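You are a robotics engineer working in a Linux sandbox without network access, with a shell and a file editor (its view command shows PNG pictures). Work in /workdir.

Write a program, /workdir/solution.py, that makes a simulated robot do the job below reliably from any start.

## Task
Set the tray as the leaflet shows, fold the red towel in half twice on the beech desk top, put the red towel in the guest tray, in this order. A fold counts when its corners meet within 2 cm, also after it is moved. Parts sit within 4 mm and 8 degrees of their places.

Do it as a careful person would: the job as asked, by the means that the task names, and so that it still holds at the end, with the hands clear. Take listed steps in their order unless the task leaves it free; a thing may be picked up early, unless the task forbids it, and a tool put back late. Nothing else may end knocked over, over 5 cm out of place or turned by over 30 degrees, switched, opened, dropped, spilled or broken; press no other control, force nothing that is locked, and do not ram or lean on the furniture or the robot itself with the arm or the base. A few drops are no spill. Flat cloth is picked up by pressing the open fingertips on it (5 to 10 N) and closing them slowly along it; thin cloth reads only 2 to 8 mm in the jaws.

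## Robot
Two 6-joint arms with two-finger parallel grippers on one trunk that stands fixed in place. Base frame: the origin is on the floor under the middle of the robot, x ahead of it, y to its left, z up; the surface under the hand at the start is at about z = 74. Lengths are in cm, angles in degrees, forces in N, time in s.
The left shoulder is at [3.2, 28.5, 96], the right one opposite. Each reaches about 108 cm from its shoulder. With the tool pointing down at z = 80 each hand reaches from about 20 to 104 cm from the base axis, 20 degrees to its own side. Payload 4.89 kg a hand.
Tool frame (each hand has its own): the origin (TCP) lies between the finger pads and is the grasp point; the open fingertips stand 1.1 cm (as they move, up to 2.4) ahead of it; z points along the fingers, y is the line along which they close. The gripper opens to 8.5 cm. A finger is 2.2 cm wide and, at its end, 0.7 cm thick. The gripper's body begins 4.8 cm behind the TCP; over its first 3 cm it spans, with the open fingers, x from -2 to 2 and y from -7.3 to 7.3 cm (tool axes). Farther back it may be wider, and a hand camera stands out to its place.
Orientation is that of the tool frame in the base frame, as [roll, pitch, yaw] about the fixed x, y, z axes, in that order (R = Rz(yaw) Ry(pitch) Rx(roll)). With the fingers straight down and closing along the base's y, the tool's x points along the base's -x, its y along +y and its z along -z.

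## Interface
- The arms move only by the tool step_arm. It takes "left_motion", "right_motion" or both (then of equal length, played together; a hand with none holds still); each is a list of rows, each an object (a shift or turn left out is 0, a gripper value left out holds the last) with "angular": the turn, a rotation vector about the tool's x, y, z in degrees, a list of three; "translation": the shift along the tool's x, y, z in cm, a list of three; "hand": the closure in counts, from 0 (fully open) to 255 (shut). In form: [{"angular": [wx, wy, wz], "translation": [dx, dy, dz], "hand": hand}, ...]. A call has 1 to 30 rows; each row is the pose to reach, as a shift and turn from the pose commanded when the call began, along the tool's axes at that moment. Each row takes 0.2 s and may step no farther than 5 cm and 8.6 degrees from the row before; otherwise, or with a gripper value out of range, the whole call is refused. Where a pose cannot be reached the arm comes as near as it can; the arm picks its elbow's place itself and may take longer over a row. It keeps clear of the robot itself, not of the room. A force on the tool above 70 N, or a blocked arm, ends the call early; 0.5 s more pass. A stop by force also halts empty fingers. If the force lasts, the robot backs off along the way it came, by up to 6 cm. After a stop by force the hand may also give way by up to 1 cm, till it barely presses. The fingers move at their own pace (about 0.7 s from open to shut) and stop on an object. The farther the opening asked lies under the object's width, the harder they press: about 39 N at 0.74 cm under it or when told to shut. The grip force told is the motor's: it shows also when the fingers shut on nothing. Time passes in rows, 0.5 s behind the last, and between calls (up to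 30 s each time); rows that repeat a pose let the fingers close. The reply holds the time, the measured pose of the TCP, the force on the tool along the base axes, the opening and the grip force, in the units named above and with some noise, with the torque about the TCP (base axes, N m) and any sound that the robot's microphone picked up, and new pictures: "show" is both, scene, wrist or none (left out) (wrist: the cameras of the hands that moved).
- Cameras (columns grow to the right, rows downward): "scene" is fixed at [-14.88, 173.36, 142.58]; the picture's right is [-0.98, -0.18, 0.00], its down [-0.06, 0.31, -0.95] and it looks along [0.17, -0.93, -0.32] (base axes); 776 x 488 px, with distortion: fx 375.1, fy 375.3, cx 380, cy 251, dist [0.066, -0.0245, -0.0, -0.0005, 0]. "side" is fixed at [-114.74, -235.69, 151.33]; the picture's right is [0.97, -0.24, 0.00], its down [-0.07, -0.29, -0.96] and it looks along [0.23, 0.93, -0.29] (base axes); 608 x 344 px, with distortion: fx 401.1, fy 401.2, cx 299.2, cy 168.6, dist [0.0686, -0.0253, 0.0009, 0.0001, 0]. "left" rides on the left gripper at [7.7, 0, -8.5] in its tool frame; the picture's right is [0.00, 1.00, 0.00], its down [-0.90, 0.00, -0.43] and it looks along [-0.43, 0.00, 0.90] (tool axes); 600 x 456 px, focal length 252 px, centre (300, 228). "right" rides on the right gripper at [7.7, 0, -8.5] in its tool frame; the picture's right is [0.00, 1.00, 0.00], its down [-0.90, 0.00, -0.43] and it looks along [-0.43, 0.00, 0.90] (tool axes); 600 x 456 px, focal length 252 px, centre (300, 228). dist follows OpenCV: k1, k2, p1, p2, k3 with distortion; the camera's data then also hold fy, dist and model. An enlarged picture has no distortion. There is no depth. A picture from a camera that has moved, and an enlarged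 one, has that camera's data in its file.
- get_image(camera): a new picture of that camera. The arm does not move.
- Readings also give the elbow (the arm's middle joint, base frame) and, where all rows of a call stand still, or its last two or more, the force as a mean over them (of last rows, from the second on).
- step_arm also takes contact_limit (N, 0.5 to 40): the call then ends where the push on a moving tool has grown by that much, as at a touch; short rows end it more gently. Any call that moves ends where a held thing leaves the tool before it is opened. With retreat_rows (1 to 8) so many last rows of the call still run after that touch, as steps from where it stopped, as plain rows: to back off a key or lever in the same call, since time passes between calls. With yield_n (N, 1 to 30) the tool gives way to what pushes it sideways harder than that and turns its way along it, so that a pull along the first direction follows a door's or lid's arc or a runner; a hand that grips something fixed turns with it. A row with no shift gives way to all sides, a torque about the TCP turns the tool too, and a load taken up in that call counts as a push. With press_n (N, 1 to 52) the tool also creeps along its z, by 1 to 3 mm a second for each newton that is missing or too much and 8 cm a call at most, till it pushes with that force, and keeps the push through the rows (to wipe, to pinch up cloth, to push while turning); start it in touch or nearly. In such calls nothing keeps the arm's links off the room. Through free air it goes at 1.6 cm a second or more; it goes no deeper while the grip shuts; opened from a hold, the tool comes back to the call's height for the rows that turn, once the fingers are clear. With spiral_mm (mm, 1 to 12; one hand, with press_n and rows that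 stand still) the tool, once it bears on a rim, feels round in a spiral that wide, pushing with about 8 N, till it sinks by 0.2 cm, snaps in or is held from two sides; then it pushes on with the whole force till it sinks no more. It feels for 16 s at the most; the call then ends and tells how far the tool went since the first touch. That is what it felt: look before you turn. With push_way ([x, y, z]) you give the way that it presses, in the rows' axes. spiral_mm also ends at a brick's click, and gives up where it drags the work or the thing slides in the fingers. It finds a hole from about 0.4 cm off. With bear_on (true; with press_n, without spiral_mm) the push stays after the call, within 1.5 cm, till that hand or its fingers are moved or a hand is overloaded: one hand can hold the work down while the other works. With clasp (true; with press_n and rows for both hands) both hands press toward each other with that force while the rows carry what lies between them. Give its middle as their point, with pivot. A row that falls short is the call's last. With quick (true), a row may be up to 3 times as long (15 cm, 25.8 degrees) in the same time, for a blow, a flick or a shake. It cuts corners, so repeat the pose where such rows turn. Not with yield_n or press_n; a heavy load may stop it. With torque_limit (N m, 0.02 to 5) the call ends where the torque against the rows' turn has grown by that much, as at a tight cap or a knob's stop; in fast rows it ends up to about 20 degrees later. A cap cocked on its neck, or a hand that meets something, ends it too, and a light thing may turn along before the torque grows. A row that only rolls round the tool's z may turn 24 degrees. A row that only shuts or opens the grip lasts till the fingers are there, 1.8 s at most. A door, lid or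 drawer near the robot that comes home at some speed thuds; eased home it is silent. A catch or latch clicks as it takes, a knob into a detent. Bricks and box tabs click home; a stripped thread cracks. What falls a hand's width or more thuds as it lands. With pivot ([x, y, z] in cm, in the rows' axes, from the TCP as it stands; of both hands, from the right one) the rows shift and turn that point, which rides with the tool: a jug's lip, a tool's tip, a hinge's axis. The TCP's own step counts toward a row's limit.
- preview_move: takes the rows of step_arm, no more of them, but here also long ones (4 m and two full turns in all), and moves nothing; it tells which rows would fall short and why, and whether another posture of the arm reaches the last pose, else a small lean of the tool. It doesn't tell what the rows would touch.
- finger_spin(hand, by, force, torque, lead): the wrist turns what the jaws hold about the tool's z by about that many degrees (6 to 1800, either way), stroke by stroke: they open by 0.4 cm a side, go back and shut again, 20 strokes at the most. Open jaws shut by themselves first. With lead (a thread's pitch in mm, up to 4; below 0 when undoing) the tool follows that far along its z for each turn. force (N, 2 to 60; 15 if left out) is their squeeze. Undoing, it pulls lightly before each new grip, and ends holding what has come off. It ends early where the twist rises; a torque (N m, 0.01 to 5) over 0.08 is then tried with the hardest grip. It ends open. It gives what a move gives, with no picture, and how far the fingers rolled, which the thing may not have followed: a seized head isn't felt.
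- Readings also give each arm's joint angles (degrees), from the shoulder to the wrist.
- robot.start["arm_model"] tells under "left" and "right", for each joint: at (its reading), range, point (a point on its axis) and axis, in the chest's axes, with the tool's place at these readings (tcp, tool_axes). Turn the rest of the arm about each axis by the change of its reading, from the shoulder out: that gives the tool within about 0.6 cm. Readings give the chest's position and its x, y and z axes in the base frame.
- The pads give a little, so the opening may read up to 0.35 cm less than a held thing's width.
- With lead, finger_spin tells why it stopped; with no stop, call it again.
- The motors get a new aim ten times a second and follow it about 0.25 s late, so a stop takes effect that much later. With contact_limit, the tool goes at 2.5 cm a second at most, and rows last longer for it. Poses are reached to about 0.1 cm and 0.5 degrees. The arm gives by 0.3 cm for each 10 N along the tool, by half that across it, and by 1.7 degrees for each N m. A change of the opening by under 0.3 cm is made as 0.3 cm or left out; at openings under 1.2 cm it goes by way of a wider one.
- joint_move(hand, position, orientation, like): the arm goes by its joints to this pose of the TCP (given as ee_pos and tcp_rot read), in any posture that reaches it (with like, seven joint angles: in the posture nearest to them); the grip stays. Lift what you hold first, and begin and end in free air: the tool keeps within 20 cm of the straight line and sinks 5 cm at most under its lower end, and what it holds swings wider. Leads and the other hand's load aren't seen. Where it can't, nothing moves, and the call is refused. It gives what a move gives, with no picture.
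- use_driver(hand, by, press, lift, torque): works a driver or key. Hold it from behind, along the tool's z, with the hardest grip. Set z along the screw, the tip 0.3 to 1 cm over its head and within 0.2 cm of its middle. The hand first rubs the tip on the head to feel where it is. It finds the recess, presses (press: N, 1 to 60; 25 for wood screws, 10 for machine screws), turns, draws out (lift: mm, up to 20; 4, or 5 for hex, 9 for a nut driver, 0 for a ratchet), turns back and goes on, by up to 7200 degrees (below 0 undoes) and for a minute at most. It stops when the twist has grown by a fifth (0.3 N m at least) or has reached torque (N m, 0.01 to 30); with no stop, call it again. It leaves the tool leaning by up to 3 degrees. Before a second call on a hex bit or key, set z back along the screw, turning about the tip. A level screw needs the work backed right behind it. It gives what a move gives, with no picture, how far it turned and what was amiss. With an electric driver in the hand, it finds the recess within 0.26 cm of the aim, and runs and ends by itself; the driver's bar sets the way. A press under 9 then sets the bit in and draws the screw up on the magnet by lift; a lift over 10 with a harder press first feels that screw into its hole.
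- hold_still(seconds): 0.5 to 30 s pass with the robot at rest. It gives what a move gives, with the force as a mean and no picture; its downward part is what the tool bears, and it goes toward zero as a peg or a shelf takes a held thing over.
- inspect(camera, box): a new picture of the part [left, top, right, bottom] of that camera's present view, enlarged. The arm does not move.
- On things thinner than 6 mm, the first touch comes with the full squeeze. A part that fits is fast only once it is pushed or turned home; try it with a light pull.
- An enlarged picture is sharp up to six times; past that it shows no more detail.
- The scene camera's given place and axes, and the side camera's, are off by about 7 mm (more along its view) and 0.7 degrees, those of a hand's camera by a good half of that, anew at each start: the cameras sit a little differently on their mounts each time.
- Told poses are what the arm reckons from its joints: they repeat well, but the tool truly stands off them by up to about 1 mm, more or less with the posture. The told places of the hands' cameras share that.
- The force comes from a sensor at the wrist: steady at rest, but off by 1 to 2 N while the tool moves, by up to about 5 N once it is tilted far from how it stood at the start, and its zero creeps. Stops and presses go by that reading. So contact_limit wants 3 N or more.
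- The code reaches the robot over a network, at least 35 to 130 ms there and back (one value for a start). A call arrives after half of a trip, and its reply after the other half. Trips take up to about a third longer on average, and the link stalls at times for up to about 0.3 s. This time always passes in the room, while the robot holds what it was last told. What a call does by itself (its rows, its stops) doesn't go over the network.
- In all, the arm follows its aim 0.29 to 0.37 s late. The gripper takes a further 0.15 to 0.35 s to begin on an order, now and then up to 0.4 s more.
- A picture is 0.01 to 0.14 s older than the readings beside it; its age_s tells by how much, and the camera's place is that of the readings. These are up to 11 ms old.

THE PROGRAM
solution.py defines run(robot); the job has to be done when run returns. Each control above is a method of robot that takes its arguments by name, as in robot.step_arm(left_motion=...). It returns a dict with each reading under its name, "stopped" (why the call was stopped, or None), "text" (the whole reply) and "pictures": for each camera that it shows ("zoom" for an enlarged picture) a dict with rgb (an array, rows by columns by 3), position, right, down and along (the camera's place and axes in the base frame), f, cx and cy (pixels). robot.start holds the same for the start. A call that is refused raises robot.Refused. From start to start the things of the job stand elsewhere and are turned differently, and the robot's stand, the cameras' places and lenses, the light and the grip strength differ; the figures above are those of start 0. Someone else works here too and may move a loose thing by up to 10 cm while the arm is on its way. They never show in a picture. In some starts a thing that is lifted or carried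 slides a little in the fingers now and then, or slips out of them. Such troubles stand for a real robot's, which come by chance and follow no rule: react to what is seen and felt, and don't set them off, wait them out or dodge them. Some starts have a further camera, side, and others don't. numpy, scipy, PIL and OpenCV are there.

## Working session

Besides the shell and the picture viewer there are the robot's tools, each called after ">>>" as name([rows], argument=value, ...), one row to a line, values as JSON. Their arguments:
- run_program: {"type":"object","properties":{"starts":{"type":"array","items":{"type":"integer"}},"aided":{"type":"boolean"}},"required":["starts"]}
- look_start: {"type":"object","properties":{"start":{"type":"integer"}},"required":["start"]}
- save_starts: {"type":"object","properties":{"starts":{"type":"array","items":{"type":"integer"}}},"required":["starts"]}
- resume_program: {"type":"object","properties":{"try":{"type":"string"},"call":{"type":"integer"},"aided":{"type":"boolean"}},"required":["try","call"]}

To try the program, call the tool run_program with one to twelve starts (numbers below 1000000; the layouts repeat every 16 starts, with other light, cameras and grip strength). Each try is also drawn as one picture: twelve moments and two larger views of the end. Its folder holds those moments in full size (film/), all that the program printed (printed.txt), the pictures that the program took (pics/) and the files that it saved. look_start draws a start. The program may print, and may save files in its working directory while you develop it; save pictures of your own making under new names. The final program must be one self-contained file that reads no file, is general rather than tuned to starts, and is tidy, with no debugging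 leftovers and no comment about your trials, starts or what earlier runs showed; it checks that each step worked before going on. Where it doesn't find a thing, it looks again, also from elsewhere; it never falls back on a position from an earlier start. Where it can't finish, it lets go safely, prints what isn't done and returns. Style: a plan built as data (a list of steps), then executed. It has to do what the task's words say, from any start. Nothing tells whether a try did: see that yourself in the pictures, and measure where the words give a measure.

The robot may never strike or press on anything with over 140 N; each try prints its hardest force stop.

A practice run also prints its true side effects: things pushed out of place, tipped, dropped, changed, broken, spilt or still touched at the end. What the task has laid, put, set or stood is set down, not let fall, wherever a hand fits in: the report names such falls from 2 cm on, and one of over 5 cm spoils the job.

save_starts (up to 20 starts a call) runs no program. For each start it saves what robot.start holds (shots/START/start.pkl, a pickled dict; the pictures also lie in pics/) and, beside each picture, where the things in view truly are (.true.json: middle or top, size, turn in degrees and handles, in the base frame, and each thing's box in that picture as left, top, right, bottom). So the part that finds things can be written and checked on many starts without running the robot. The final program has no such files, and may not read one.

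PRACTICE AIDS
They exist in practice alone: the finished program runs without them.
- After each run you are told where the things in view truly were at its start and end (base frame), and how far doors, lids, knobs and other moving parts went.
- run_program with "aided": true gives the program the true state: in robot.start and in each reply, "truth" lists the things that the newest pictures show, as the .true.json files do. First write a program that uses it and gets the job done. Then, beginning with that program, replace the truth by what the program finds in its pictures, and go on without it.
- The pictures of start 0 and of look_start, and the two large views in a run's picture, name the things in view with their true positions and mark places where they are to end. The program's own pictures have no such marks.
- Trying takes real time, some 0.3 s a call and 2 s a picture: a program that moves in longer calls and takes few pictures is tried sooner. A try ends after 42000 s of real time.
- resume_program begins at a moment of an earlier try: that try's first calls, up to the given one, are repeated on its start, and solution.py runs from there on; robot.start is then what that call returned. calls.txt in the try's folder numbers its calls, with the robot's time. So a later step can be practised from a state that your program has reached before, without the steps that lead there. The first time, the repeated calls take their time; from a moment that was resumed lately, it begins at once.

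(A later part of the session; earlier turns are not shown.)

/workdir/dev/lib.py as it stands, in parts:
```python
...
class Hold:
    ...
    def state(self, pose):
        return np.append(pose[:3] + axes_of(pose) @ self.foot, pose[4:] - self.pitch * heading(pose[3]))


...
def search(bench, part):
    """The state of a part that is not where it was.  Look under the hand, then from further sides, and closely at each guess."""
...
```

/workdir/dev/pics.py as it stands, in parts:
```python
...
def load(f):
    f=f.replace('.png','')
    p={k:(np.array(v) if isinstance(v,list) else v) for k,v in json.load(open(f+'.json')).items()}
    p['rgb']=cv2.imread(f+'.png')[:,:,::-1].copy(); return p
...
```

View /workdir/view/a.png

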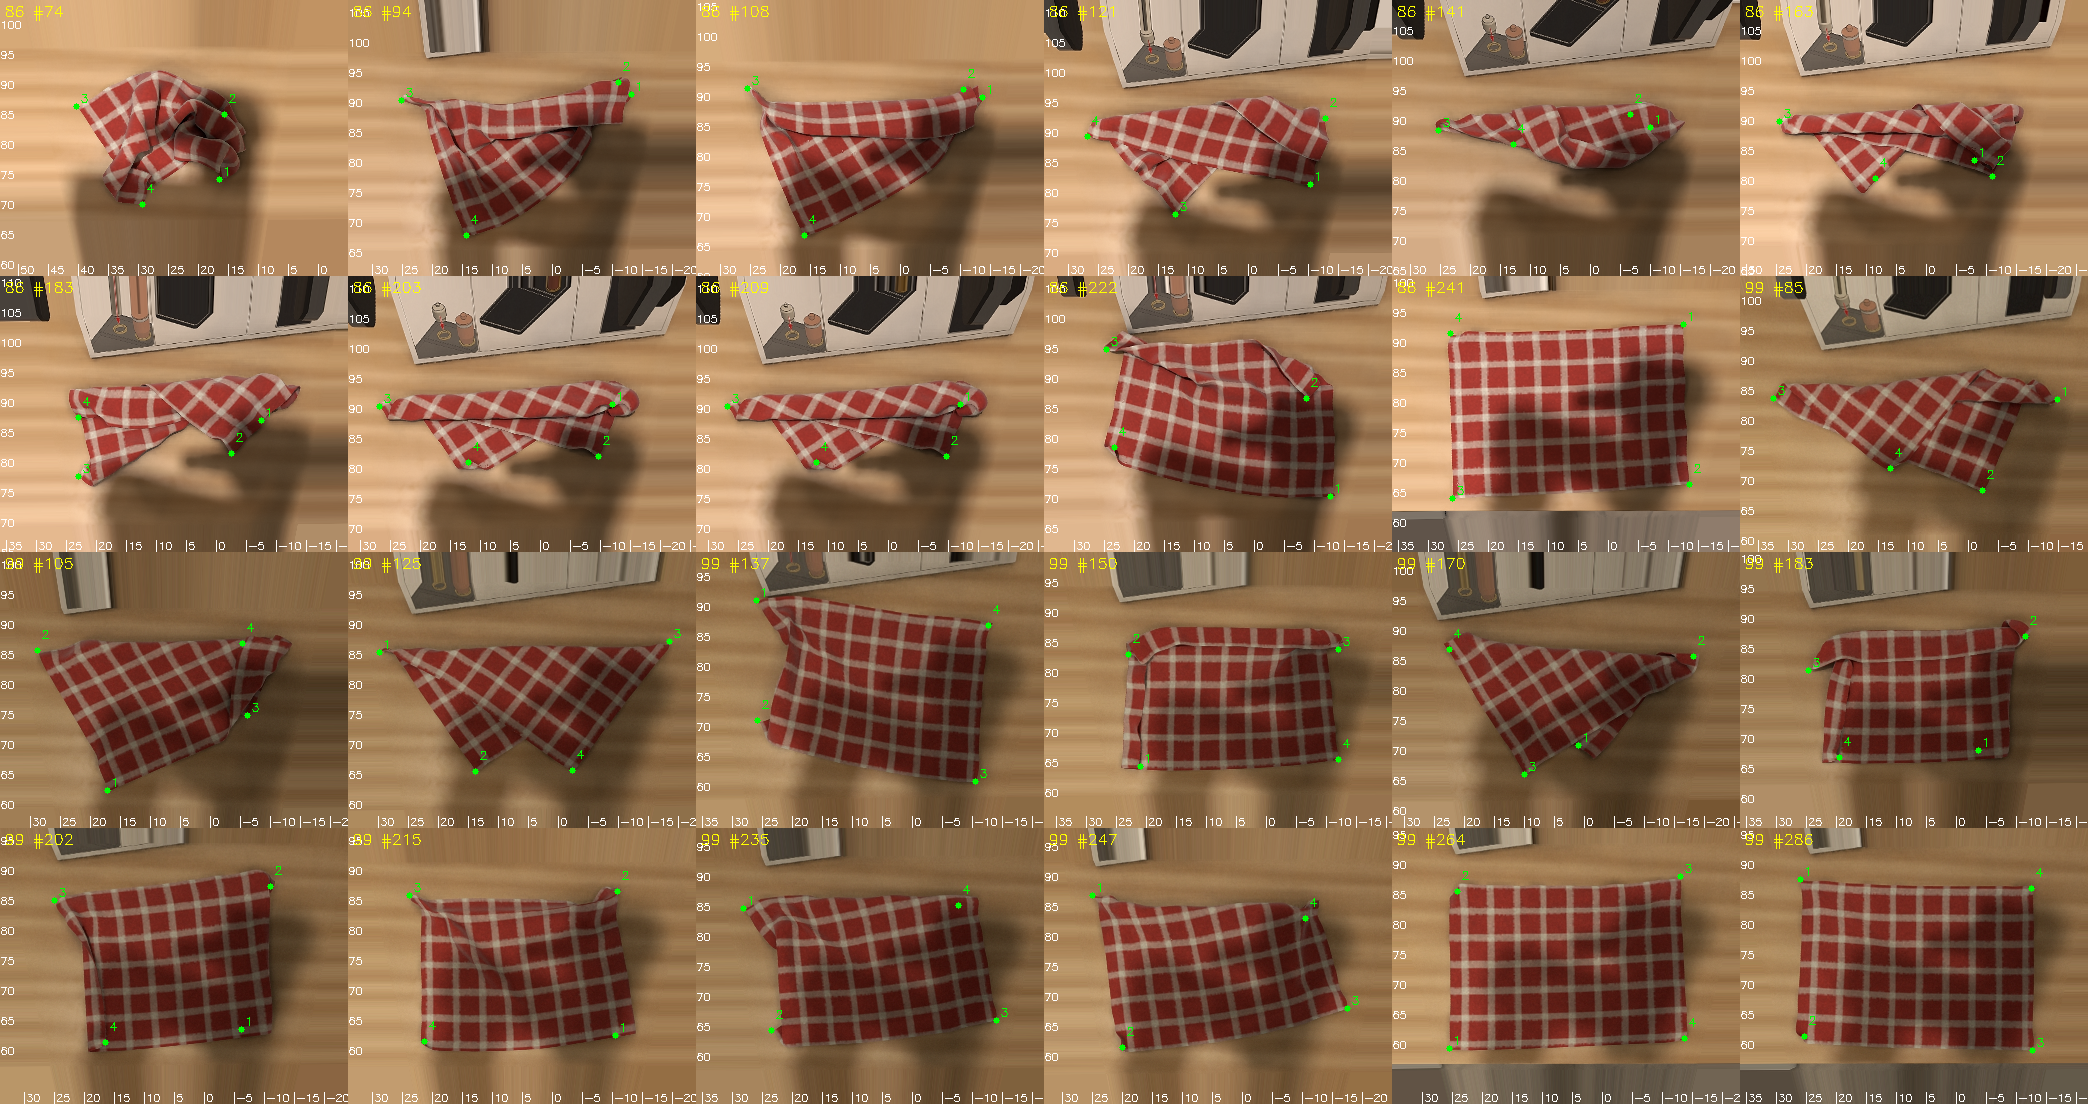

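```bash
cd /workdir && awk '/^#26[4-9]|^#27[0-9]|^#28[0-9]|^#29[01]/{on=1} /^#292/{exit} on' runs/054_start99/log.txt | grep -v "corner \[" | sed -E 's/ \[[-0-9., ]+\] F/ F/g' | cut -c1-170 | grep -v "open?\|flat?\|TRUTH" | head -60; ls runs/054_start99 | grep "reply_2[6-9]" | tr '\n' ' '
```

```text
#264 1745s inspect camera=left box=[155, 30, 445, 251]
#265 1747s step_arm t=703.8 | l8 [80.99, 19.87, 86.41] F[-0.5, 0.5, -0.2] o1.52 g0 | r8 [61.93, -41.99, 101.98] F[-0.7, -0.2, -0.4] o1.52 g0 
#266 1751s step_arm t=707.7 | l16 [88.24, 27.45, 79.49] F[-0.6, 0.1, -0.5] o1.52 g0 show=wrist
      towel [[59.3, 25.5, 74.3], [85.3, 24.0, 74.1], [88.0, -13.1, 74.3], [60.9, -13.8, 74.1]] 0.99 74.9
#267 1752s step_arm t=709.4 | l5 [88.21, 27.44, 88.47] F[-0.2, 0.1, -0.8] o1.52 g0 
#268 1753s step_arm t=711.8 | l9 [73.15, 5.95, 112.01] F[-0.7, 0.7, 0.0] o8.52 g0 | r9 [61.95, -41.97, 101.96] F[-0.1, 0.2, -0.2] o8.48 g0 show=wrist
#269 1754s inspect camera=left box=[155, 39, 443, 257]
#270 1756s step_arm t=715.0 | l12 [63.82, 22.27, 77.12] F[-0.3, 0.4, 0.0] o4.04 g0 | r12 [65.3, -10.73, 77.1] F[-0.2, 0.0, 0.1] o4.00 g0 show=wrist
   touch left [63.8 22.2] changed 0.01
   touch right [ 65.3 -10.7] changed 0.01
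#271 1759s step_arm t=716.6 | l4 [63.84, 22.25, 76.45] F[-1.7, -0.2, 6.6] o4.08 g1 | r4 [65.3, -10.7, 76.37] F[-1.6, -0.5, 8.8] o4.04 g0 press_n=7.0
#272 1764s step_arm t=718.7 | l7 [59.42, 22.64, 76.42] F[1.5, -0.2, 6.1] o4.08 g2 | r7 [59.46, -10.63, 76.38] F[2.6, 0.1, 6.7] o4.04 g1 press_n=6.0 show=wrist
      towel [[55.0, 26.0, 74.3], [81.1, 23.7, 74.1], [82.2, -13.9, 74.3], [56.0, -13.0, 72.7]] 1.0 74.9
#273 1766s step_arm t=720.4 | l5 [59.33, 22.65, 85.18] F[-0.6, 0.4, -0.5] o4.04 g0 | r5 [59.4, -10.63, 85.09] F[0.1, -0.1, -0.1] o4.00 g0 
#274 1768s step_arm t=724.5 | l17 [50.21, 22.98, 75.25] F[3.9, -3.1, -0.4] o5.56 g0 | r17 [50.21, -10.96, 75.24] F[1.5, 1.8, -1.6] o5.52 g0 
#275 1770s step_arm t=725.9 | l4 [55.32, 24.64, 75.18] F[3.3, -3.0, -0.4] o5.56 g0 | r4 [55.27, -12.68, 75.2] F[1.2, 1.5, -2.2] o5.52 g0 show=wrist
      towel [[54.9, 25.9, 74.1], [81.1, 23.7, 74.1], [82.1, -14.0, 74.3], [56.0, -12.9, 72.6]] 1.0 74.9
#276 1773s step_arm t=727.4 | l4 [55.02, 24.48, 76.85] F[3.8, -2.9, -0.7] o5.56 g0 | r4 [55.01, -12.54, 76.91] F[1.3, 1.8, -2.4] o5.52 g0 show=wrist
      towel [[54.9, 25.9, 74.2], [81.1, 23.7, 74.1], [82.1, -14.0, 74.3], [55.8, -12.8, 74.0]] 1.0 75.3
#277 1778s step_arm t=730.1 | l10 [54.33, 24.27, 75.16] F[3.8, -2.9, -0.4] o1.28 g0 | r10 [54.37, -12.26, 75.16] F[1.5, 1.9, -1.6] o1.44 g4 
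#278 1785s step_arm t=732.5 | l2 [54.33, 24.27, 75.15] F[3.7, -2.8, -0.4] o0.20 g27 | r2 [54.36, -12.27, 75.15] F[1.0, 2.1, -2.0] o0.88 g20 show=wrist
      towel [[55.1, 25.9, 74.8], [81.1, 23.7, 74.1], [82.1, -13.9, 74.3], [56.1, -12.8, 74.2]] 0.99 75.1
   clamped [0.2, 0.88]
#279 1797s step_arm t=736.0 | l14 [64.0, 24.27, 104.28] F[0.0, 0.0, 0.5] o0.20 g27 | r14 [63.93, -12.22, 104.32] F[-0.2, 1.2, -0.8] o0.12 g27 show=wrist
      towel [[64.1, 25.9, 103.4], [63.9, 25.5, 77.6], [63.8, -12.3, 74.7], [64.4, -12.8, 102.0]] 0.13 103.6
#280 1801s step_arm t=737.4 | l6 [63.98, 25.06, 104.22] F[-0.1, -1.0, 0.3] o0.20 g27 | r6 [63.99, -13.04, 104.27] F[-0.2, 1.6, -0.7] o0.12 g26 contact_limit=3.0 STOP stop
   stretched to 39.6
#281 1806s step_arm t=739.3 | l6 [51.82, 24.74, 104.73] F[0.1, 0.1, 0.5] o0.20 g27 | r6 [51.83, -12.65, 104.66] F[-0.1, 0.5, -0.7] o0.12 g26 show=wrist
      towel [[52.0, 26.3, 103.8], [52.2, 25.6, 77.9], [53.9, -12.0, 75.0], [52.3, -13.2, 102.4]] 0.11 103.9
#282 1819s step_arm t=743.8 | l19 [84.46, 24.69, 77.37] F[-1.9, -0.1, 6.3] o0.20 g28 | r19 [84.38, -12.67, 77.21] F[-0.5, -0.1, 3.2] o0.12 g27 show=wrist
      towel [[84.6, 26.3, 76.5], [61.3, 25.4, 75.2], [58.9, -12.7, 74.1], [84.8, -13.2, 75.0]] 0.95 76.6
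#283 1823s step_arm t=745.3 | l4 [85.57, 24.71, 77.25] F[-0.5, -0.3, 1.0] o2.48 g0 | r4 [85.59, -12.72, 77.22] F[-0.4, 0.7, -0.4] o2.48 g0 show=wrist
      towel [[87.0, 26.1, 75.2], [61.3, 25.3, 75.2], [59.0, -12.7, 74.1], [85.5, -12.5, 75.6]] 0.99 75.6
#284 1827s step_arm t=747.6 | l8 [87.8, 24.72, 85.24] F[0.0, -0.2, 0.8] o2.48 g0 | r8 [87.77, -12.67, 85.26] F[-0.2, 0.2, -0.8] o2.48 g0 show=wrist
      towel [[87.5, 26.0, 74.6], [61.3, 25.3, 75.2], [59.0, -12.7, 74.1], [85.9, -12.5, 75.5]] 0.99 75.5
#285 1830s step_arm t=751.1 | l14 [74.34, 6.02, 112.04] F[-0.6, 0.2, 0.1] o8.52 g0 | r14 [61.91, -41.92, 101.98] F[0.1, 0.4, 0.0] o8.52 g0 show=wrist
#286 1830s inspect camera=left box=[160, 27, 450, 248]
#287 1832s step_arm t=753.5 | l8 [65.63, 20.8, 86.48] F[-0.7, 0.1, 0.7] o1.52 g0 | r8 [61.92, -41.91, 101.97] F[0.6, 0.3, 0.7] o1.52 g0 
#288 1838s step_arm t=757.4 | l16 [58.31, 28.38, 79.45] F[-0.9, 0.2, -0.2] o1.52 g0 show=wrist
      towel [[84.7, 30.0, 74.6], [57.7, 29.3, 75.5], [57.1, -9.4, 74.1], [83.9, -9.1, 75.5]] 0.99 75.5
#289 1840s step_arm t=759.1 | l5 [58.34, 28.38, 88.42] F[-0.5, 0.4, 0.0] o1.52 g0 
#290 1842s step_arm t=761.6 | l9 [73.0, 6.68, 111.94] F[-0.6, 0.4, -0.1] o8.52 g0 | r9 [61.94, -42.01, 101.99] F[-0.2, -0.2, -0.3] o8.52 g0 show=wrist
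      towel [[84.7, 30.0, 74.6], [57.7, 29.2, 75.5], [57.1, -9.4, 74.1], [83.9, -9.1, 75.5]] 0.99 75.5
#291 1842s inspect camera=left box=[174, 24, 466, 246]
STEP fold it in half
reply_260.pkl reply_261.pkl reply_262.pkl reply_263.pkl reply_264.pkl reply_266.pkl reply_268.pkl reply_269.pkl reply_270.pkl reply_272.pkl reply_275.pkl reply_276.pkl reply_278.pkl reply_279.pkl reply_281.pkl reply_282.pkl reply_283.pkl reply_284.pkl reply_285.pkl reply_286.pkl reply_288.pkl reply_290.pkl reply_291.pkl reply_292.pkl reply_295.pkl reply_296.pkl reply_298.pkl reply_299.pkl 
```

```bash
cd /workdir && cat > dev/t44.py <<'EOF'
"""turn_over statistics: overhang, droop, reading, and the state of that corner afterwards"""
import re,ast,glob,numpy as np,pickle
rows=[]
for f in sorted(glob.glob('/workdir/runs/0[35][5623-4]*/log.txt')):
    d=f[:-8]
    try: front=pickle.load(open(d+'/state.pkl','rb'))['front']
    except Exception: continue
    front=57.3 if front<60 else 62.3
    L=open(f).read().split('\n'); step=''; T=[]; last=None
    for i,l in enumerate(L):
        if l.startswith('STEP'): step=l
        m=re.search(r'^ +towel (\[\[.*\]\])',l)
        if m: T.append((i,np.array(ast.literal_eval(m.group(1)))))
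        if 'clamped' in l and 'smooth' in step:
            rd=ast.literal_eval(l.split('clamped')[1].strip())
            j=max(k for k in range(i) if 'press_n=6' in L[k])
            C=[c for k,c in T if k>j][0]; B=[c for k,c in T if k<j][-1]
            nxt=[k for k in L[i:i+60] if 'TRUTH' in k]
            if not nxt or len(rd)<2: continue
            A=np.array(ast.literal_eval(re.search(r'(\[\[.*\]\])',nxt[0]).group(1)))
            near=sorted(np.argsort(C[:,0])[:2],key=lambda k:-C[k,1])
            for k,r in zip(near,rd):
                o=front-C[k,0]; dz=C[k,2]-74.1
                short=[np.linalg.norm(A[k,:2]-A[k^1,:2])-27.55,np.linalg.norm(A[k,:2]-A[3-k,:2])-39.5]
                rows.append((np.hypot(o,min(dz,0)),dz,r,B[k,2]-74.1,A[k,2]-74.1,*short,k,d.split('/')[-1]))
for r in sorted(rows): print('L %.1f droop %+.1f read %.2f z before %.1f after %.1f short %+.1f %+.1f c%d %s'%r)
EOF
python dev/t44.py
```

```text
L 0.0 droop +0.0 read 0.21 z before 0.0 after 1.1 short -1.3 -1.3 c3 053_start82
L 0.0 droop +1.6 read 0.27 z before 1.8 after 0.1 short -2.8 -3.7 c3 053_start90
L 0.1 droop +2.0 read 0.24 z before 2.1 after 0.0 short -0.0 -0.7 c3 054_start86
L 0.3 droop +1.7 read 0.22 z before 1.9 after 0.0 short -0.1 -0.8 c1 053_start81
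L 0.4 droop +0.7 read 0.20 z before 1.1 after 0.0 short -2.5 -3.4 c3 053_start90
L 0.4 droop +1.1 read 0.21 z before 1.2 after 0.0 short -2.7 -3.5 c1 052_start67
L 0.5 droop +0.0 read 0.16 z before 0.0 after 1.1 short -0.8 -1.8 c1 052_start65
L 0.5 droop +1.3 read 0.25 z before 1.4 after 0.0 short -3.0 -3.5 c1 052_start67
L 0.6 droop +1.1 read 0.21 z before 1.3 after 0.0 short -2.8 -3.3 c1 052_start67
L 0.6 droop -0.2 read 0.15 z before 0.0 after 1.0 short -1.2 -1.4 c3 035_start55
L 0.9 droop +1.5 read 0.29 z before 1.6 after 0.0 short -2.7 -3.5 c1 052_start67
L 0.9 droop +1.7 read 0.25 z before 1.7 after 0.0 short -2.8 -3.9 c1 052_start67
L 1.2 droop +0.9 read 0.21 z before 1.3 after 0.0 short -2.9 -3.6 c1 052_start67
L 1.5 droop +0.9 read 0.25 z before 1.3 after 0.0 short -3.0 -3.3 c1 052_start67
L 1.7 droop -0.9 read 0.15 z before 0.4 after 1.7 short -1.9 -1.3 c2 035_start57
L 1.8 droop -0.8 read 0.18 z before 0.0 after 0.2 short -0.6 -0.2 c0 035_start57
L 1.8 droop +1.9 read 0.20 z before 2.0 after 0.0 short -1.4 -2.2 c1 054_start99
L 1.8 droop -1.6 read 0.22 z before 0.0 after 1.1 short -0.6 -0.9 c3 035_start57
L 1.9 droop +0.1 read 0.20 z before 0.4 after 0.0 short -0.1 +0.1 c3 035_start53
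L 1.9 droop +0.3 read 0.15 z before 0.5 after 0.0 short +0.2 -0.2 c2 054_start95
L 1.9 droop +0.7 read 0.20 z before 0.7 after 0.8 short -0.7 -0.4 c0 036_start59
L 1.9 droop -1.4 read 0.88 z before 0.0 after 1.4 short -0.6 -1.0 c3 054_start99
L 1.9 droop -1.3 read 0.15 z before 0.0 after 0.9 short -0.5 -0.4 c3 052_start64
L 1.9 droop -0.7 read 0.20 z before 0.0 after 1.8 short -0.7 -1.4 c1 035_start56
L 2.0 droop -0.8 read 0.16 z before 0.0 after 1.9 short -0.7 -0.9 c1 035_start56
L 2.0 droop +0.2 read 0.21 z before 0.8 after 0.0 short +0.1 -0.9 c3 052_start67
L 2.0 droop +0.5 read 0.16 z before 0.5 after 0.2 short +0.0 -0.5 c0 054_start82
L 2.0 droop +1.3 read 0.20 z before 1.3 after 0.0 short -0.2 -0.5 c3 035_start56
L 2.0 droop -0.1 read 0.16 z before 0.6 after 0.0 short +0.1 +0.0 c3 052_start70
L 2.0 droop -0.3 read 0.15 z before 0.0 after 0.0 short -0.1 -0.7 c3 053_start86
L 2.0 droop -0.3 read 0.20 z before 0.0 after 1.0 short -0.8 -0.9 c1 035_start53
L 2.0 droop -0.3 read 0.24 z before 0.3 after 0.8 short -0.8 -1.1 c1 053_start80
L 2.0 droop -0.7 read 0.21 z before 0.0 after 0.0 short -0.1 -0.4 c0 036_start58
L 2.1 droop -1.7 read 0.30 z before 0.0 after 1.6 short -3.4 -1.7 c0 053_start81
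L 2.1 droop -0.6 read 0.20 z before 0.4 after 0.1 short -0.6 -0.9 c2 035_start56
L 2.1 droop +0.8 read 0.18 z before 1.6 after 0.0 short +0.0 -1.7 c3 053_start81
L 2.1 droop -0.9 read 0.21 z before 0.0 after 0.4 short -0.9 -0.9 c2 036_start61
L 2.1 droop -0.2 read 0.20 z before 0.6 after 0.0 short +0.2 -0.4 c3 036_start59
L 2.1 droop -1.1 read 0.16 z before 0.0 after 0.5 short -0.0 -1.3 c0 053_start82
L 2.1 droop -0.7 read 0.28 z before 0.5 after 0.5 short -0.5 -1.8 c2 052_start65
L 2.1 droop -0.4 read 0.15 z before 0.5 after 0.0 short -0.9 -1.4 c0 035_start55
L 2.2 droop -0.8 read 0.21 z before 0.0 after 0.0 short -0.1 -0.3 c3 035_start58
L 2.2 droop -0.6 read 0.16 z before 0.2 after 0.0 short +0.1 +0.0 c0 052_start70
L 2.2 droop -1.6 read 0.19 z before 0.0 after 1.3 short -0.9 -1.0 c2 052_start66
L 2.2 droop -0.9 read 0.20 z before 0.0 after 0.2 short -2.3 -1.1 c2 053_start90
L 2.2 droop -0.9 read 0.21 z before 0.4 after 0.0 short -2.8 -0.9 c0 052_start67
L 2.2 droop +0.2 read 0.20 z before 0.3 after 0.3 short -0.9 -1.4 c2 035_start56
L 2.2 droop -0.3 read 0.19 z before 0.0 after 0.4 short -0.0 -1.0 c1 052_start66
L 2.2 droop -1.0 read 0.14 z before 0.0 after 0.5 short -0.0 -0.2 c0 052_start79
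L 2.2 droop -1.0 read 0.15 z before 0.1 after 0.3 short -0.8 +0.1 c0 035_start53
L 2.3 droop -0.5 read 0.15 z before 0.0 after 0.0 short -0.4 -0.2 c3 035_start57
L 2.3 droop -0.6 read 0.15 z before 0.6 after 0.6 short +0.3 -3.3 c2 052_start67
L 2.3 droop -0.9 read 0.21 z before 0.0 after 0.1 short -0.1 -0.4 c3 036_start58
L 2.3 droop +0.2 read 0.20 z before 0.2 after 0.5 short -1.3 -1.0 c0 054_start99
L 2.3 droop +0.4 read 0.15 z before 0.1 after 0.3 short +0.1 -0.8 c2 053_start81
L 2.3 droop -1.3 read 0.21 z before 0.2 after 0.3 short -0.4 -0.4 c0 052_start64
L 2.3 droop -1.0 read 0.21 z before 0.0 after 0.8 short -0.4 -0.5 c3 054_start82
L 2.3 droop -0.4 read 0.15 z before 0.1 after 0.0 short -0.9 -0.2 c2 054_start81
L 2.3 droop -0.8 read 0.15 z before 0.3 after 0.0 short -0.1 -0.7 c0 053_start86
L 2.3 droop -0.8 read 0.21 z before 0.4 after 0.4 short -2.9 -0.5 c0 052_start67
L 2.3 droop -0.8 read 0.22 z before 0.0 after 0.0 short -0.1 -0.2 c3 052_start79
L 2.4 droop -0.5 read 0.15 z before 1.0 after 0.0 short +0.2 -0.2 c0 035_start52
L 2.4 droop -0.9 read 0.15 z before 0.3 after 0.2 short -2.9 -0.6 c0 052_start67
L 2.4 droop -0.9 read 0.21 z before 0.4 after 0.3 short -2.9 -0.7 c0 052_start67
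L 2.4 droop +0.1 read 0.20 z before 0.1 after 0.2 short -0.4 -2.2 c2 054_start99
L 2.4 droop +0.1 read 0.20 z before 0.4 after 0.0 short -0.4 -1.1 c2 053_start80
L 2.4 droop -0.7 read 0.21 z before 0.3 after 0.2 short -0.6 -3.5 c2 052_start67
L 2.4 droop -1.0 read 0.15 z before 0.4 after 0.3 short -0.7 -0.9 c2 035_start53
L 2.4 droop -0.4 read 0.21 z before 0.0 after 0.2 short -0.0 -0.9 c1 036_start61
L 2.4 droop -0.8 read 0.15 z before 0.4 after 0.6 short -0.4 -3.5 c2 052_start67
L 2.4 droop -0.8 read 0.21 z before 0.3 after 0.2 short -0.1 -0.3 c0 035_start58
L 2.5 droop -0.5 read 0.20 z before 0.2 after 0.5 short -0.1 -3.4 c0 053_start90
L 2.5 droop -1.1 read 0.20 z before 1.9 after 0.3 short -0.9 -0.7 c0 054_start86
L 2.5 droop -0.9 read 0.15 z before 0.2 after 0.3 short -2.7 -0.6 c0 052_start67
L 2.5 droop -0.9 read 0.15 z before 0.3 after 0.6 short -0.0 -3.5 c2 052_start67
L 2.5 droop -0.9 read 0.20 z before 0.3 after 0.6 short -0.3 -0.5 c0 035_start56
L 2.5 droop -0.6 read 0.21 z before 0.0 after 0.0 short +0.1 -0.8 c3 052_start67
L 2.5 droop -0.6 read 0.21 z before 0.0 after 0.0 short +0.2 -0.5 c3 052_start67
L 2.5 droop -0.7 read 0.21 z before 0.0 after 0.0 short -0.0 -0.6 c3 052_start67
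L 2.5 droop -1.5 read 0.18 z before 0.0 after 1.0 short -0.2 -1.3 c1 035_start57
L 2.5 droop -1.2 read 0.15 z before 0.0 after 0.0 short -2.9 -0.7 c0 052_start67
L 2.5 droop -1.0 read 0.21 z before 0.2 after 0.0 short -3.1 -0.6 c0 052_start67
L 2.5 droop -0.2 read 0.19 z before 0.4 after 0.0 short +0.0 -0.2 c3 035_start52
L 2.5 droop -0.3 read 0.20 z before 0.0 after 0.0 short -0.1 -0.6 c1 054_start90
L 2.5 droop -1.1 read 0.15 z before 0.2 after 0.0 short -2.7 -0.8 c0 052_start67
L 2.5 droop -0.5 read 0.15 z before 0.3 after 0.0 short -0.5 -0.4 c0 053_start95
L 2.5 droop -0.5 read 0.15 z before 0.4 after 0.6 short -0.3 -3.6 c2 052_start67
L 2.6 droop -1.3 read 0.20 z before 0.0 after 1.2 short -0.3 -1.1 c1 053_start90
L 2.6 droop -0.6 read 0.20 z before 0.0 after 0.3 short -0.1 -0.6 c2 054_start90
L 2.6 droop -0.6 read 0.21 z before 0.0 after 0.0 short +0.2 -0.6 c3 052_start67
L 2.6 droop -0.7 read 0.21 z before 0.0 after 0.0 short -0.0 -0.7 c3 052_start67
L 2.6 droop +0.3 read 0.18 z before 1.1 after 0.0 short -1.1 -0.9 c0 035_start57
L 2.6 droop +0.9 read 0.19 z before 0.7 after 0.3 short -0.0 -0.5 c1 036_start52
L 2.6 droop -0.2 read 0.18 z before 0.2 after 0.0 short -0.0 -0.2 c1 054_start95
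L 2.6 droop -0.8 read 0.21 z before 0.2 after 0.5 short -0.0 -3.3 c2 052_start67
L 2.6 droop -0.4 read 0.18 z before 0.0 after 0.1 short -0.0 -0.2 c1 054_start81
L 2.6 droop -0.4 read 0.21 z before 0.8 after 0.2 short +0.1 -3.9 c2 052_start67
L 2.6 droop -0.5 read 0.18 z before 0.2 after 0.0 short -0.2 -0.4 c3 053_start95
L 2.7 droop -0.6 read 0.21 z before 0.0 after 0.0 short +0.1 -0.7 c3 052_start67
L 2.7 droop -1.2 read 0.20 z before 0.0 after 0.4 short -2.5 -0.9 c2 053_start90
L 2.7 droop -0.7 read 0.15 z before 0.0 after 0.0 short +0.1 -0.6 c3 052_start67
L 2.7 droop -1.0 read 0.19 z before 0.0 after 1.2 short -0.2 -0.5 c2 036_start52
L 2.8 droop +0.0 read 0.20 z before 0.6 after 0.3 short -0.3 -3.7 c0 053_start90
L 3.0 droop -1.4 read 0.20 z before 0.0 after 1.0 short -0.1 -0.9 c1 053_start90
```

```bash
cd /workdir && cat > dev/t45.py <<'EOF'
"""P1 runs: layer offsets (A = top after fold 1) after each stage"""
import re,ast,glob,sys,numpy as np
for f in sorted(sum((glob.glob('/workdir/runs/%s*/log.txt'%a) for a in sys.argv[1:]),[])):
    L=open(f).read().split('\n'); last=None; step=''; idx=None; out=f.split('/')[-2]; S={}
    for l in L:
        m=re.search(r'TRUTH (\[\[.*\]\])',l)
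        if m:
            last=np.array(ast.literal_eval(m.group(1))); S.setdefault(step,[]).append(last)
        if l.startswith('STEP'):
            step=l[5:].strip()
            if step=='fold it in half':
                c=last.mean(0); idx={('A' if last[j,1]<c[1] else 'B')+('f' if last[j,0]>c[0] else 'n'):j for j in range(4)}; S={'flat':last}
    if not idx or len(idx)<4: print(out,'-'); continue
    p=lambda v:'(%+.1f,%+.1f,%+.1f)'%tuple(v)
    out+=' o%d z0 '%idx['An']+' '.join('%.1f'%(S['flat'][idx[k],2]-74.1) for k in ('An','Bn','Bf','Af'))
    if 'fold it in half' in S:
        C=S['fold it in half'][0]; out+=' | f1 A-B n'+p(C[idx['An']]-C[idx['Bn']])+' f'+p(C[idx['Af']]-C[idx['Bf']])
    for k,name in (('fold it in half again','f2'),('lay it in the tray','end')):
        if k in S:
            C=S[k][-1]; d=np.linalg.norm(C[:,None]-C[None],axis=-1)
            if d.max()<9: out+='\n      %s %.1f '%(name,d.max())+' '.join(q+p(C[idx[q]]-C.mean(0)) for q in ('An','Bn','Bf','Af'))
    print(out)
EOF
python dev/t45.py 053 054
```

```text
053_start80 o0 z0 0.3 0.0 0.0 0.8 | f1 A-B n(+0.0,-0.2,+0.4) f(-0.3,-0.1,+1.0)
      f2 1.7 An(-0.1,+0.2,+0.6) Bn(-0.3,+0.4,+0.1) Bf(-0.0,-0.3,+0.1) Af(+0.6,-0.2,-0.9)
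      end 1.4 An(+0.4,-0.4,+0.5) Bn(+0.5,+0.2,+0.0) Bf(-0.4,+0.2,-0.0) Af(-0.5,+0.1,-0.5)
053_start81 o0 z0 0.0 0.3 0.3 0.0 | f1 A-B n(-0.2,-0.8,-0.3) f(-0.8,+0.1,+0.3)
      f2 3.0 An(-0.8,+0.5,-0.4) Bn(-0.8,+1.3,-0.4) Bf(+0.4,-0.8,+0.6) Af(+1.2,-0.9,+0.2)
      end 3.0 An(+0.7,+0.7,-0.1) Bn(+1.2,+0.9,-0.2) Bf(-0.8,-0.5,+0.6) Af(-1.0,-1.1,-0.2)
053_start82 o1 z0 0.4 0.0 1.1 0.5 | f1 A-B n(-0.2,-0.7,+1.0) f(+1.7,-1.9,+0.6)
      f2 3.4 An(-0.9,-0.1,+1.2) Bn(-1.0,+0.4,+0.3) Bf(+1.4,+0.7,+0.4) Af(+0.6,-1.0,-1.8)
      end 2.7 An(+0.1,+0.6,+0.3) Bn(+0.4,+1.0,-0.2) Bf(+0.8,-1.7,+0.0) Af(-1.2,+0.0,-0.2)
053_start86 o1 z0 0.5 0.0 0.0 0.0 | f1 A-B n(+0.2,-1.2,+1.3) f(+0.6,-0.4,+0.1)
      f2 2.6 An(+0.5,-0.5,+0.5) Bn(-0.6,+1.0,+1.0) Bf(+0.1,-0.2,-0.3) Af(-0.0,-0.4,-1.1)
      end 2.5 An(-0.8,-1.2,+0.0) Bn(+0.6,+0.4,+0.5) Bf(-0.2,+0.0,-0.1) Af(+0.4,+0.9,-0.4)
053_start90 -
053_start95 o1 z0 0.7 0.8 0.0 0.0 | f1 A-B n(-1.1,-1.2,+2.8) f(+0.6,-0.2,+0.2)
054_start81 o0 z0 0.0 0.0 0.0 0.1 | f1 A-B n(-1.0,-1.1,+0.0) f(-1.0,-1.9,+0.1)
      f2 2.1 An(-0.1,-0.4,+0.4) Bn(+0.3,+0.4,+0.3) Bf(-0.8,+0.9,-0.5) Af(+0.5,-0.8,-0.1)
      end 2.1 An(-0.2,-0.2,+0.4) Bn(+0.3,-0.5,+0.1) Bf(+0.8,+1.0,-0.1) Af(-0.9,-0.4,-0.2)
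054_start82 o2 z0 0.0 0.0 0.2 0.8 | f1 A-B n(-1.1,-0.4,-0.4) f(-1.8,-1.4,+1.0)
      f2 1.8 An(-0.2,-0.1,+0.1) Bn(+0.5,-0.0,+0.1) Bf(-0.9,+0.6,+0.0) Af(+0.6,-0.4,-0.2)
      end 1.6 An(+0.1,-0.1,+0.2) Bn(+0.1,-0.6,+0.1) Bf(+0.5,+0.9,-0.0) Af(-0.6,-0.2,-0.2)
054_start86 o1 z0 0.0 0.0 0.0 0.3 | f1 A-B n(+0.1,-0.5,+1.8) f(+0.8,-0.3,+0.1)
      f2 4.8 An(-0.7,+0.1,+2.2) Bn(+1.6,+0.4,+1.3) Bf(-0.2,-0.5,-1.0) Af(-0.8,-0.1,-2.6)
      end 5.1 An(-1.0,-0.3,+0.5) Bn(+2.6,+1.0,+1.6) Bf(-0.4,-0.4,-0.4) Af(-1.0,-0.3,-1.8)
054_start90 o0 z0 0.0 0.0 0.3 0.0 | f1 A-B n(-0.9,+1.2,-0.6) f(-1.1,-0.7,+0.2)
      f2 2.1 An(+0.0,+0.0,+0.4) Bn(+0.5,-0.9,+0.0) Bf(-0.8,+0.8,-0.2) Af(+0.2,+0.1,-0.3)
      end 2.4 An(+0.0,-0.3,+0.3) Bn(-0.9,-0.5,-0.2) Bf(+0.9,+1.0,+0.0) Af(+0.0,-0.0,-0.2)
054_start95 o0 z0 0.2 0.0 0.0 0.0 | f1 A-B n(-0.5,-0.6,+0.5) f(-0.5,+0.1,+0.2)
      f2 1.1 An(-0.0,-0.4,+0.6) Bn(-0.1,+0.2,-0.1) Bf(-0.1,+0.1,-0.3) Af(+0.4,+0.1,-0.3)
      end 0.8 An(-0.2,-0.3,+0.4) Bn(+0.2,+0.1,+0.1) Bf(+0.1,+0.2,-0.1) Af(-0.0,-0.1,-0.2)
054_start99 o2 z0 0.0 1.4 0.5 1.4 | f1 A-B n(-1.7,-1.5,+0.8) f(-1.0,-0.1,+1.7)
      f2 3.0 An(-0.7,-0.7,+1.3) Bn(+0.2,+1.2,+0.3) Bf(-0.6,-0.0,-0.5) Af(+1.0,-0.4,-1.2)
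      end 2.5 An(-0.7,+0.4,+0.9) Bn(+1.2,-0.8,-0.2) Bf(-0.1,+0.8,+0.4) Af(-0.4,-0.4,-1.1)
```

```bash
cd /workdir && sed -n 1,140p src/c_vision.py
```

```text
# ---------------------------------------------------------------- pictures

CELL = 0.25
WORK_X = np.arange(50.0, 112.0, CELL)
WORK_Y = np.arange(-66.0, 66.0, CELL)


def plane(xs, ys, z):
    """A level grid of points: its rows run along x, its columns along y."""
    x, y = np.meshgrid(xs, ys, indexing="ij")
    return np.stack([x, y, np.full_like(x, z)], axis=-1)


GRID = plane(WORK_X, WORK_Y, 0.0)[..., :2]


def sample(image, pixels):
    pixels = np.asarray(pixels, np.float32)
    return cv2.remap(image, pixels[..., 0], pixels[..., 1], cv2.INTER_LINEAR, borderMode=cv2.BORDER_REPLICATE)


def ramp(value, low, high):
    return np.clip((value - low) / (high - low), 0.0, 1.0)


class Camera:
    """What is known of a hand camera: its error on the mount, and the desk's tint as it sees it."""

    def __init__(self):
        self.mount = np.zeros(6)
        self.tint = None


class View:
    """One picture of a hand camera."""

    def __init__(self, picture, camera, opening):
        self.camera, self.opening = camera, opening
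        self.told_eye = np.array(picture["position"], float)
        told = np.array([picture["right"], picture["down"], picture["along"]], float).T
        self.told_axes = Rotation.from_matrix(told).as_matrix()
        self.focal = float(picture["f"])
        self.centre = np.array([picture["cx"], picture["cy"]], float) - 0.5
        self.tone = np.log(cv2.GaussianBlur(picture["rgb"].astype(np.float32), (0, 0), 0.8) + 6.0)
        self.size = np.array(self.tone.shape[1::-1])

    @property
    def eye(self):
        return self.told_eye + self.told_axes @ self.camera.mount[:3]

    @property
    def axes(self):
        return self.told_axes @ Rotation.from_rotvec(self.camera.mount[3:], degrees=True).as_matrix()

    def project(self, points):
        local = (points - self.eye) @ self.axes
        return self.centre + self.focal * local[..., :2] / np.maximum(local[..., 2:], 0.1)

    def sees(self, points):
        """Whether these points lie in the picture and clear of the hand's own fingers."""
        pixels, slit = self.project(points), self.opening / 2
        aside, down = np.moveaxis((pixels - self.centre) / self.focal, -1, 0)
        depth = np.minimum((points - self.eye) @ self.axes[:, 2], 15.0)
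        between = (np.abs(aside) * depth < slit - 0.15) & (down < 0.62)
        beside = (np.abs(aside) > 0.15 * slit + 0.1) & (down < 0.3)
        inside = np.all((pixels > 1) & (pixels < self.size - 2), axis=-1) & (depth > 1.0)
        return inside & ((down < 0.1) | between | beside)

    def chroma(self):
        return np.stack([self.tone[..., 0] - self.tone[..., 1], self.tone[..., 2] - self.tone[..., 1]], axis=-1)

    def learn_tint(self, desk):
        grid = plane(np.arange(62.0, 92.0), np.arange(-25.0, 45.0), desk)
        self.camera.tint = np.median(sample(self.chroma(), self.project(grid))[self.sees(grid)], axis=0)

    def colour(self, name):
        """How much each pixel looks like a material, from 0 to 1, whatever the shadows."""
        red, blue = np.moveaxis(self.chroma() - self.camera.tint, -1, 0)
        if name == "clay":
            return ramp(red, 0.08, 0.22)
        if name == "grey":
            return ramp(blue - red, 0.15, 0.42)
        if name == "light grey":
            return self.colour("grey") * ramp(self.tone[..., 1] - np.percentile(self.tone[..., 1], 75), -1.1, -0.6)
        if name == "gold":
            return ramp(-blue, -0.2, 0.4)
        if name == "wood":
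            return (1 - ramp(np.abs(blue - red), 0.15, 0.25)) * (1 - ramp(red + 0.65 * blue, 0.08, 0.16))
        pale = ramp(blue + 0.25 * red, 0.06, 0.16)
        return pale if name == "pale" else pale * ramp(red + 0.65 * blue, 0.05, 0.15)


# ---------------------------------------------------------------- round things

@dataclass(frozen=True)
class Round:
    """A turned shape.  Heights count from its foot."""

    name: str
    colour: str
    face: tuple          # inner radius, outer radius and height of its face as seen from above
    edges: tuple         # radius and height of each sharp circle
    height: float
    profile: tuple = ()  # radius and height of the circles that make its silhouette
    width: float = 0.0   # where the jaws take it
    tips: float = 0.0    # height of the fingertips there
    belt: float = 0.0    # height at which the jaws take it, at its full width, once it has tipped over
    rests: tuple = ()    # the tilts at which it can then lie


CUP = Round("clay cup", "clay", (0.0, 2.9, 7.2), ((2.89, 7.2), (2.5, 7.14)), 7.2,
            ((2.0, 0.0), (2.8, 1.95), (2.89, 7.2)), 5.8, 4.0, 4.0, (89.0, 180.0))
STRAINER = Round("tea strainer", "grey", (0.0, 2.9, 4.9), ((2.93, 4.8), (2.18, 4.7)), 4.9,
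                 ((2.0, 0.05), (2.93, 4.1), (2.93, 4.8)), 5.8, 4.15, 4.4, (77.0, 180.0))
LID = Round("clay lid", "clay", (0.0, 2.9, 1.1), ((2.89, 1.13), (1.0, 2.84)), 3.0,
            ((2.87, 0.83), (2.89, 1.13)), 2.0, 1.45, 1.0, (138.0, 180.0))
POT = Round("sugar pot", "grey", (0.0, 2.2, 3.8), ((1.93, 4.25),), 5.6,
            ((1.63, 0.0), (2.18, 1.35), (2.22, 3.0), (1.93, 4.25), (0.4, 5.57)), 4.4, 1.9, 2.4, (90.0,))
BIG_RING = Round("large ring", "gold", (2.17, 2.97, 0.75), ((2.97, 0.77), (2.17, 0.5)), 0.8)
SMALL_RING = Round("small ring", "gold", (1.75, 2.48, 0.75), ((2.48, 0.77), (1.75, 0.5)), 0.8)
PARTS = (CUP, STRAINER, LID, POT)
RINGS = (BIG_RING, SMALL_RING)
TRAY_FLOOR = 0.5
LEVEL = np.eye(5)[:2]


def spot(shape, views, foot, near=None, within=3.0, taken=()):
    """Where the shape's face stands out best from its surroundings, and how well (0 to 1)."""
    xs, ys = WORK_X, WORK_Y
    if near is not None:
        xs, ys = (c + np.arange(-within - 4.5, within + 4.6, CELL) for c in near[:2])
    inner, outer, height = shape.face
    radius = np.hypot(*np.mgrid[-17:18, -17:18]) * CELL
    face = (radius >= inner) & (radius <= outer - 0.1)
    around = (radius < inner - 0.3) | (radius > outer + 0.3) & (radius < outer + 1.1)
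    grid = plane(xs, ys, foot + height)
    total, weight = np.zeros(grid.shape[:2]), np.zeros(grid.shape[:2])
    for view in views:
```

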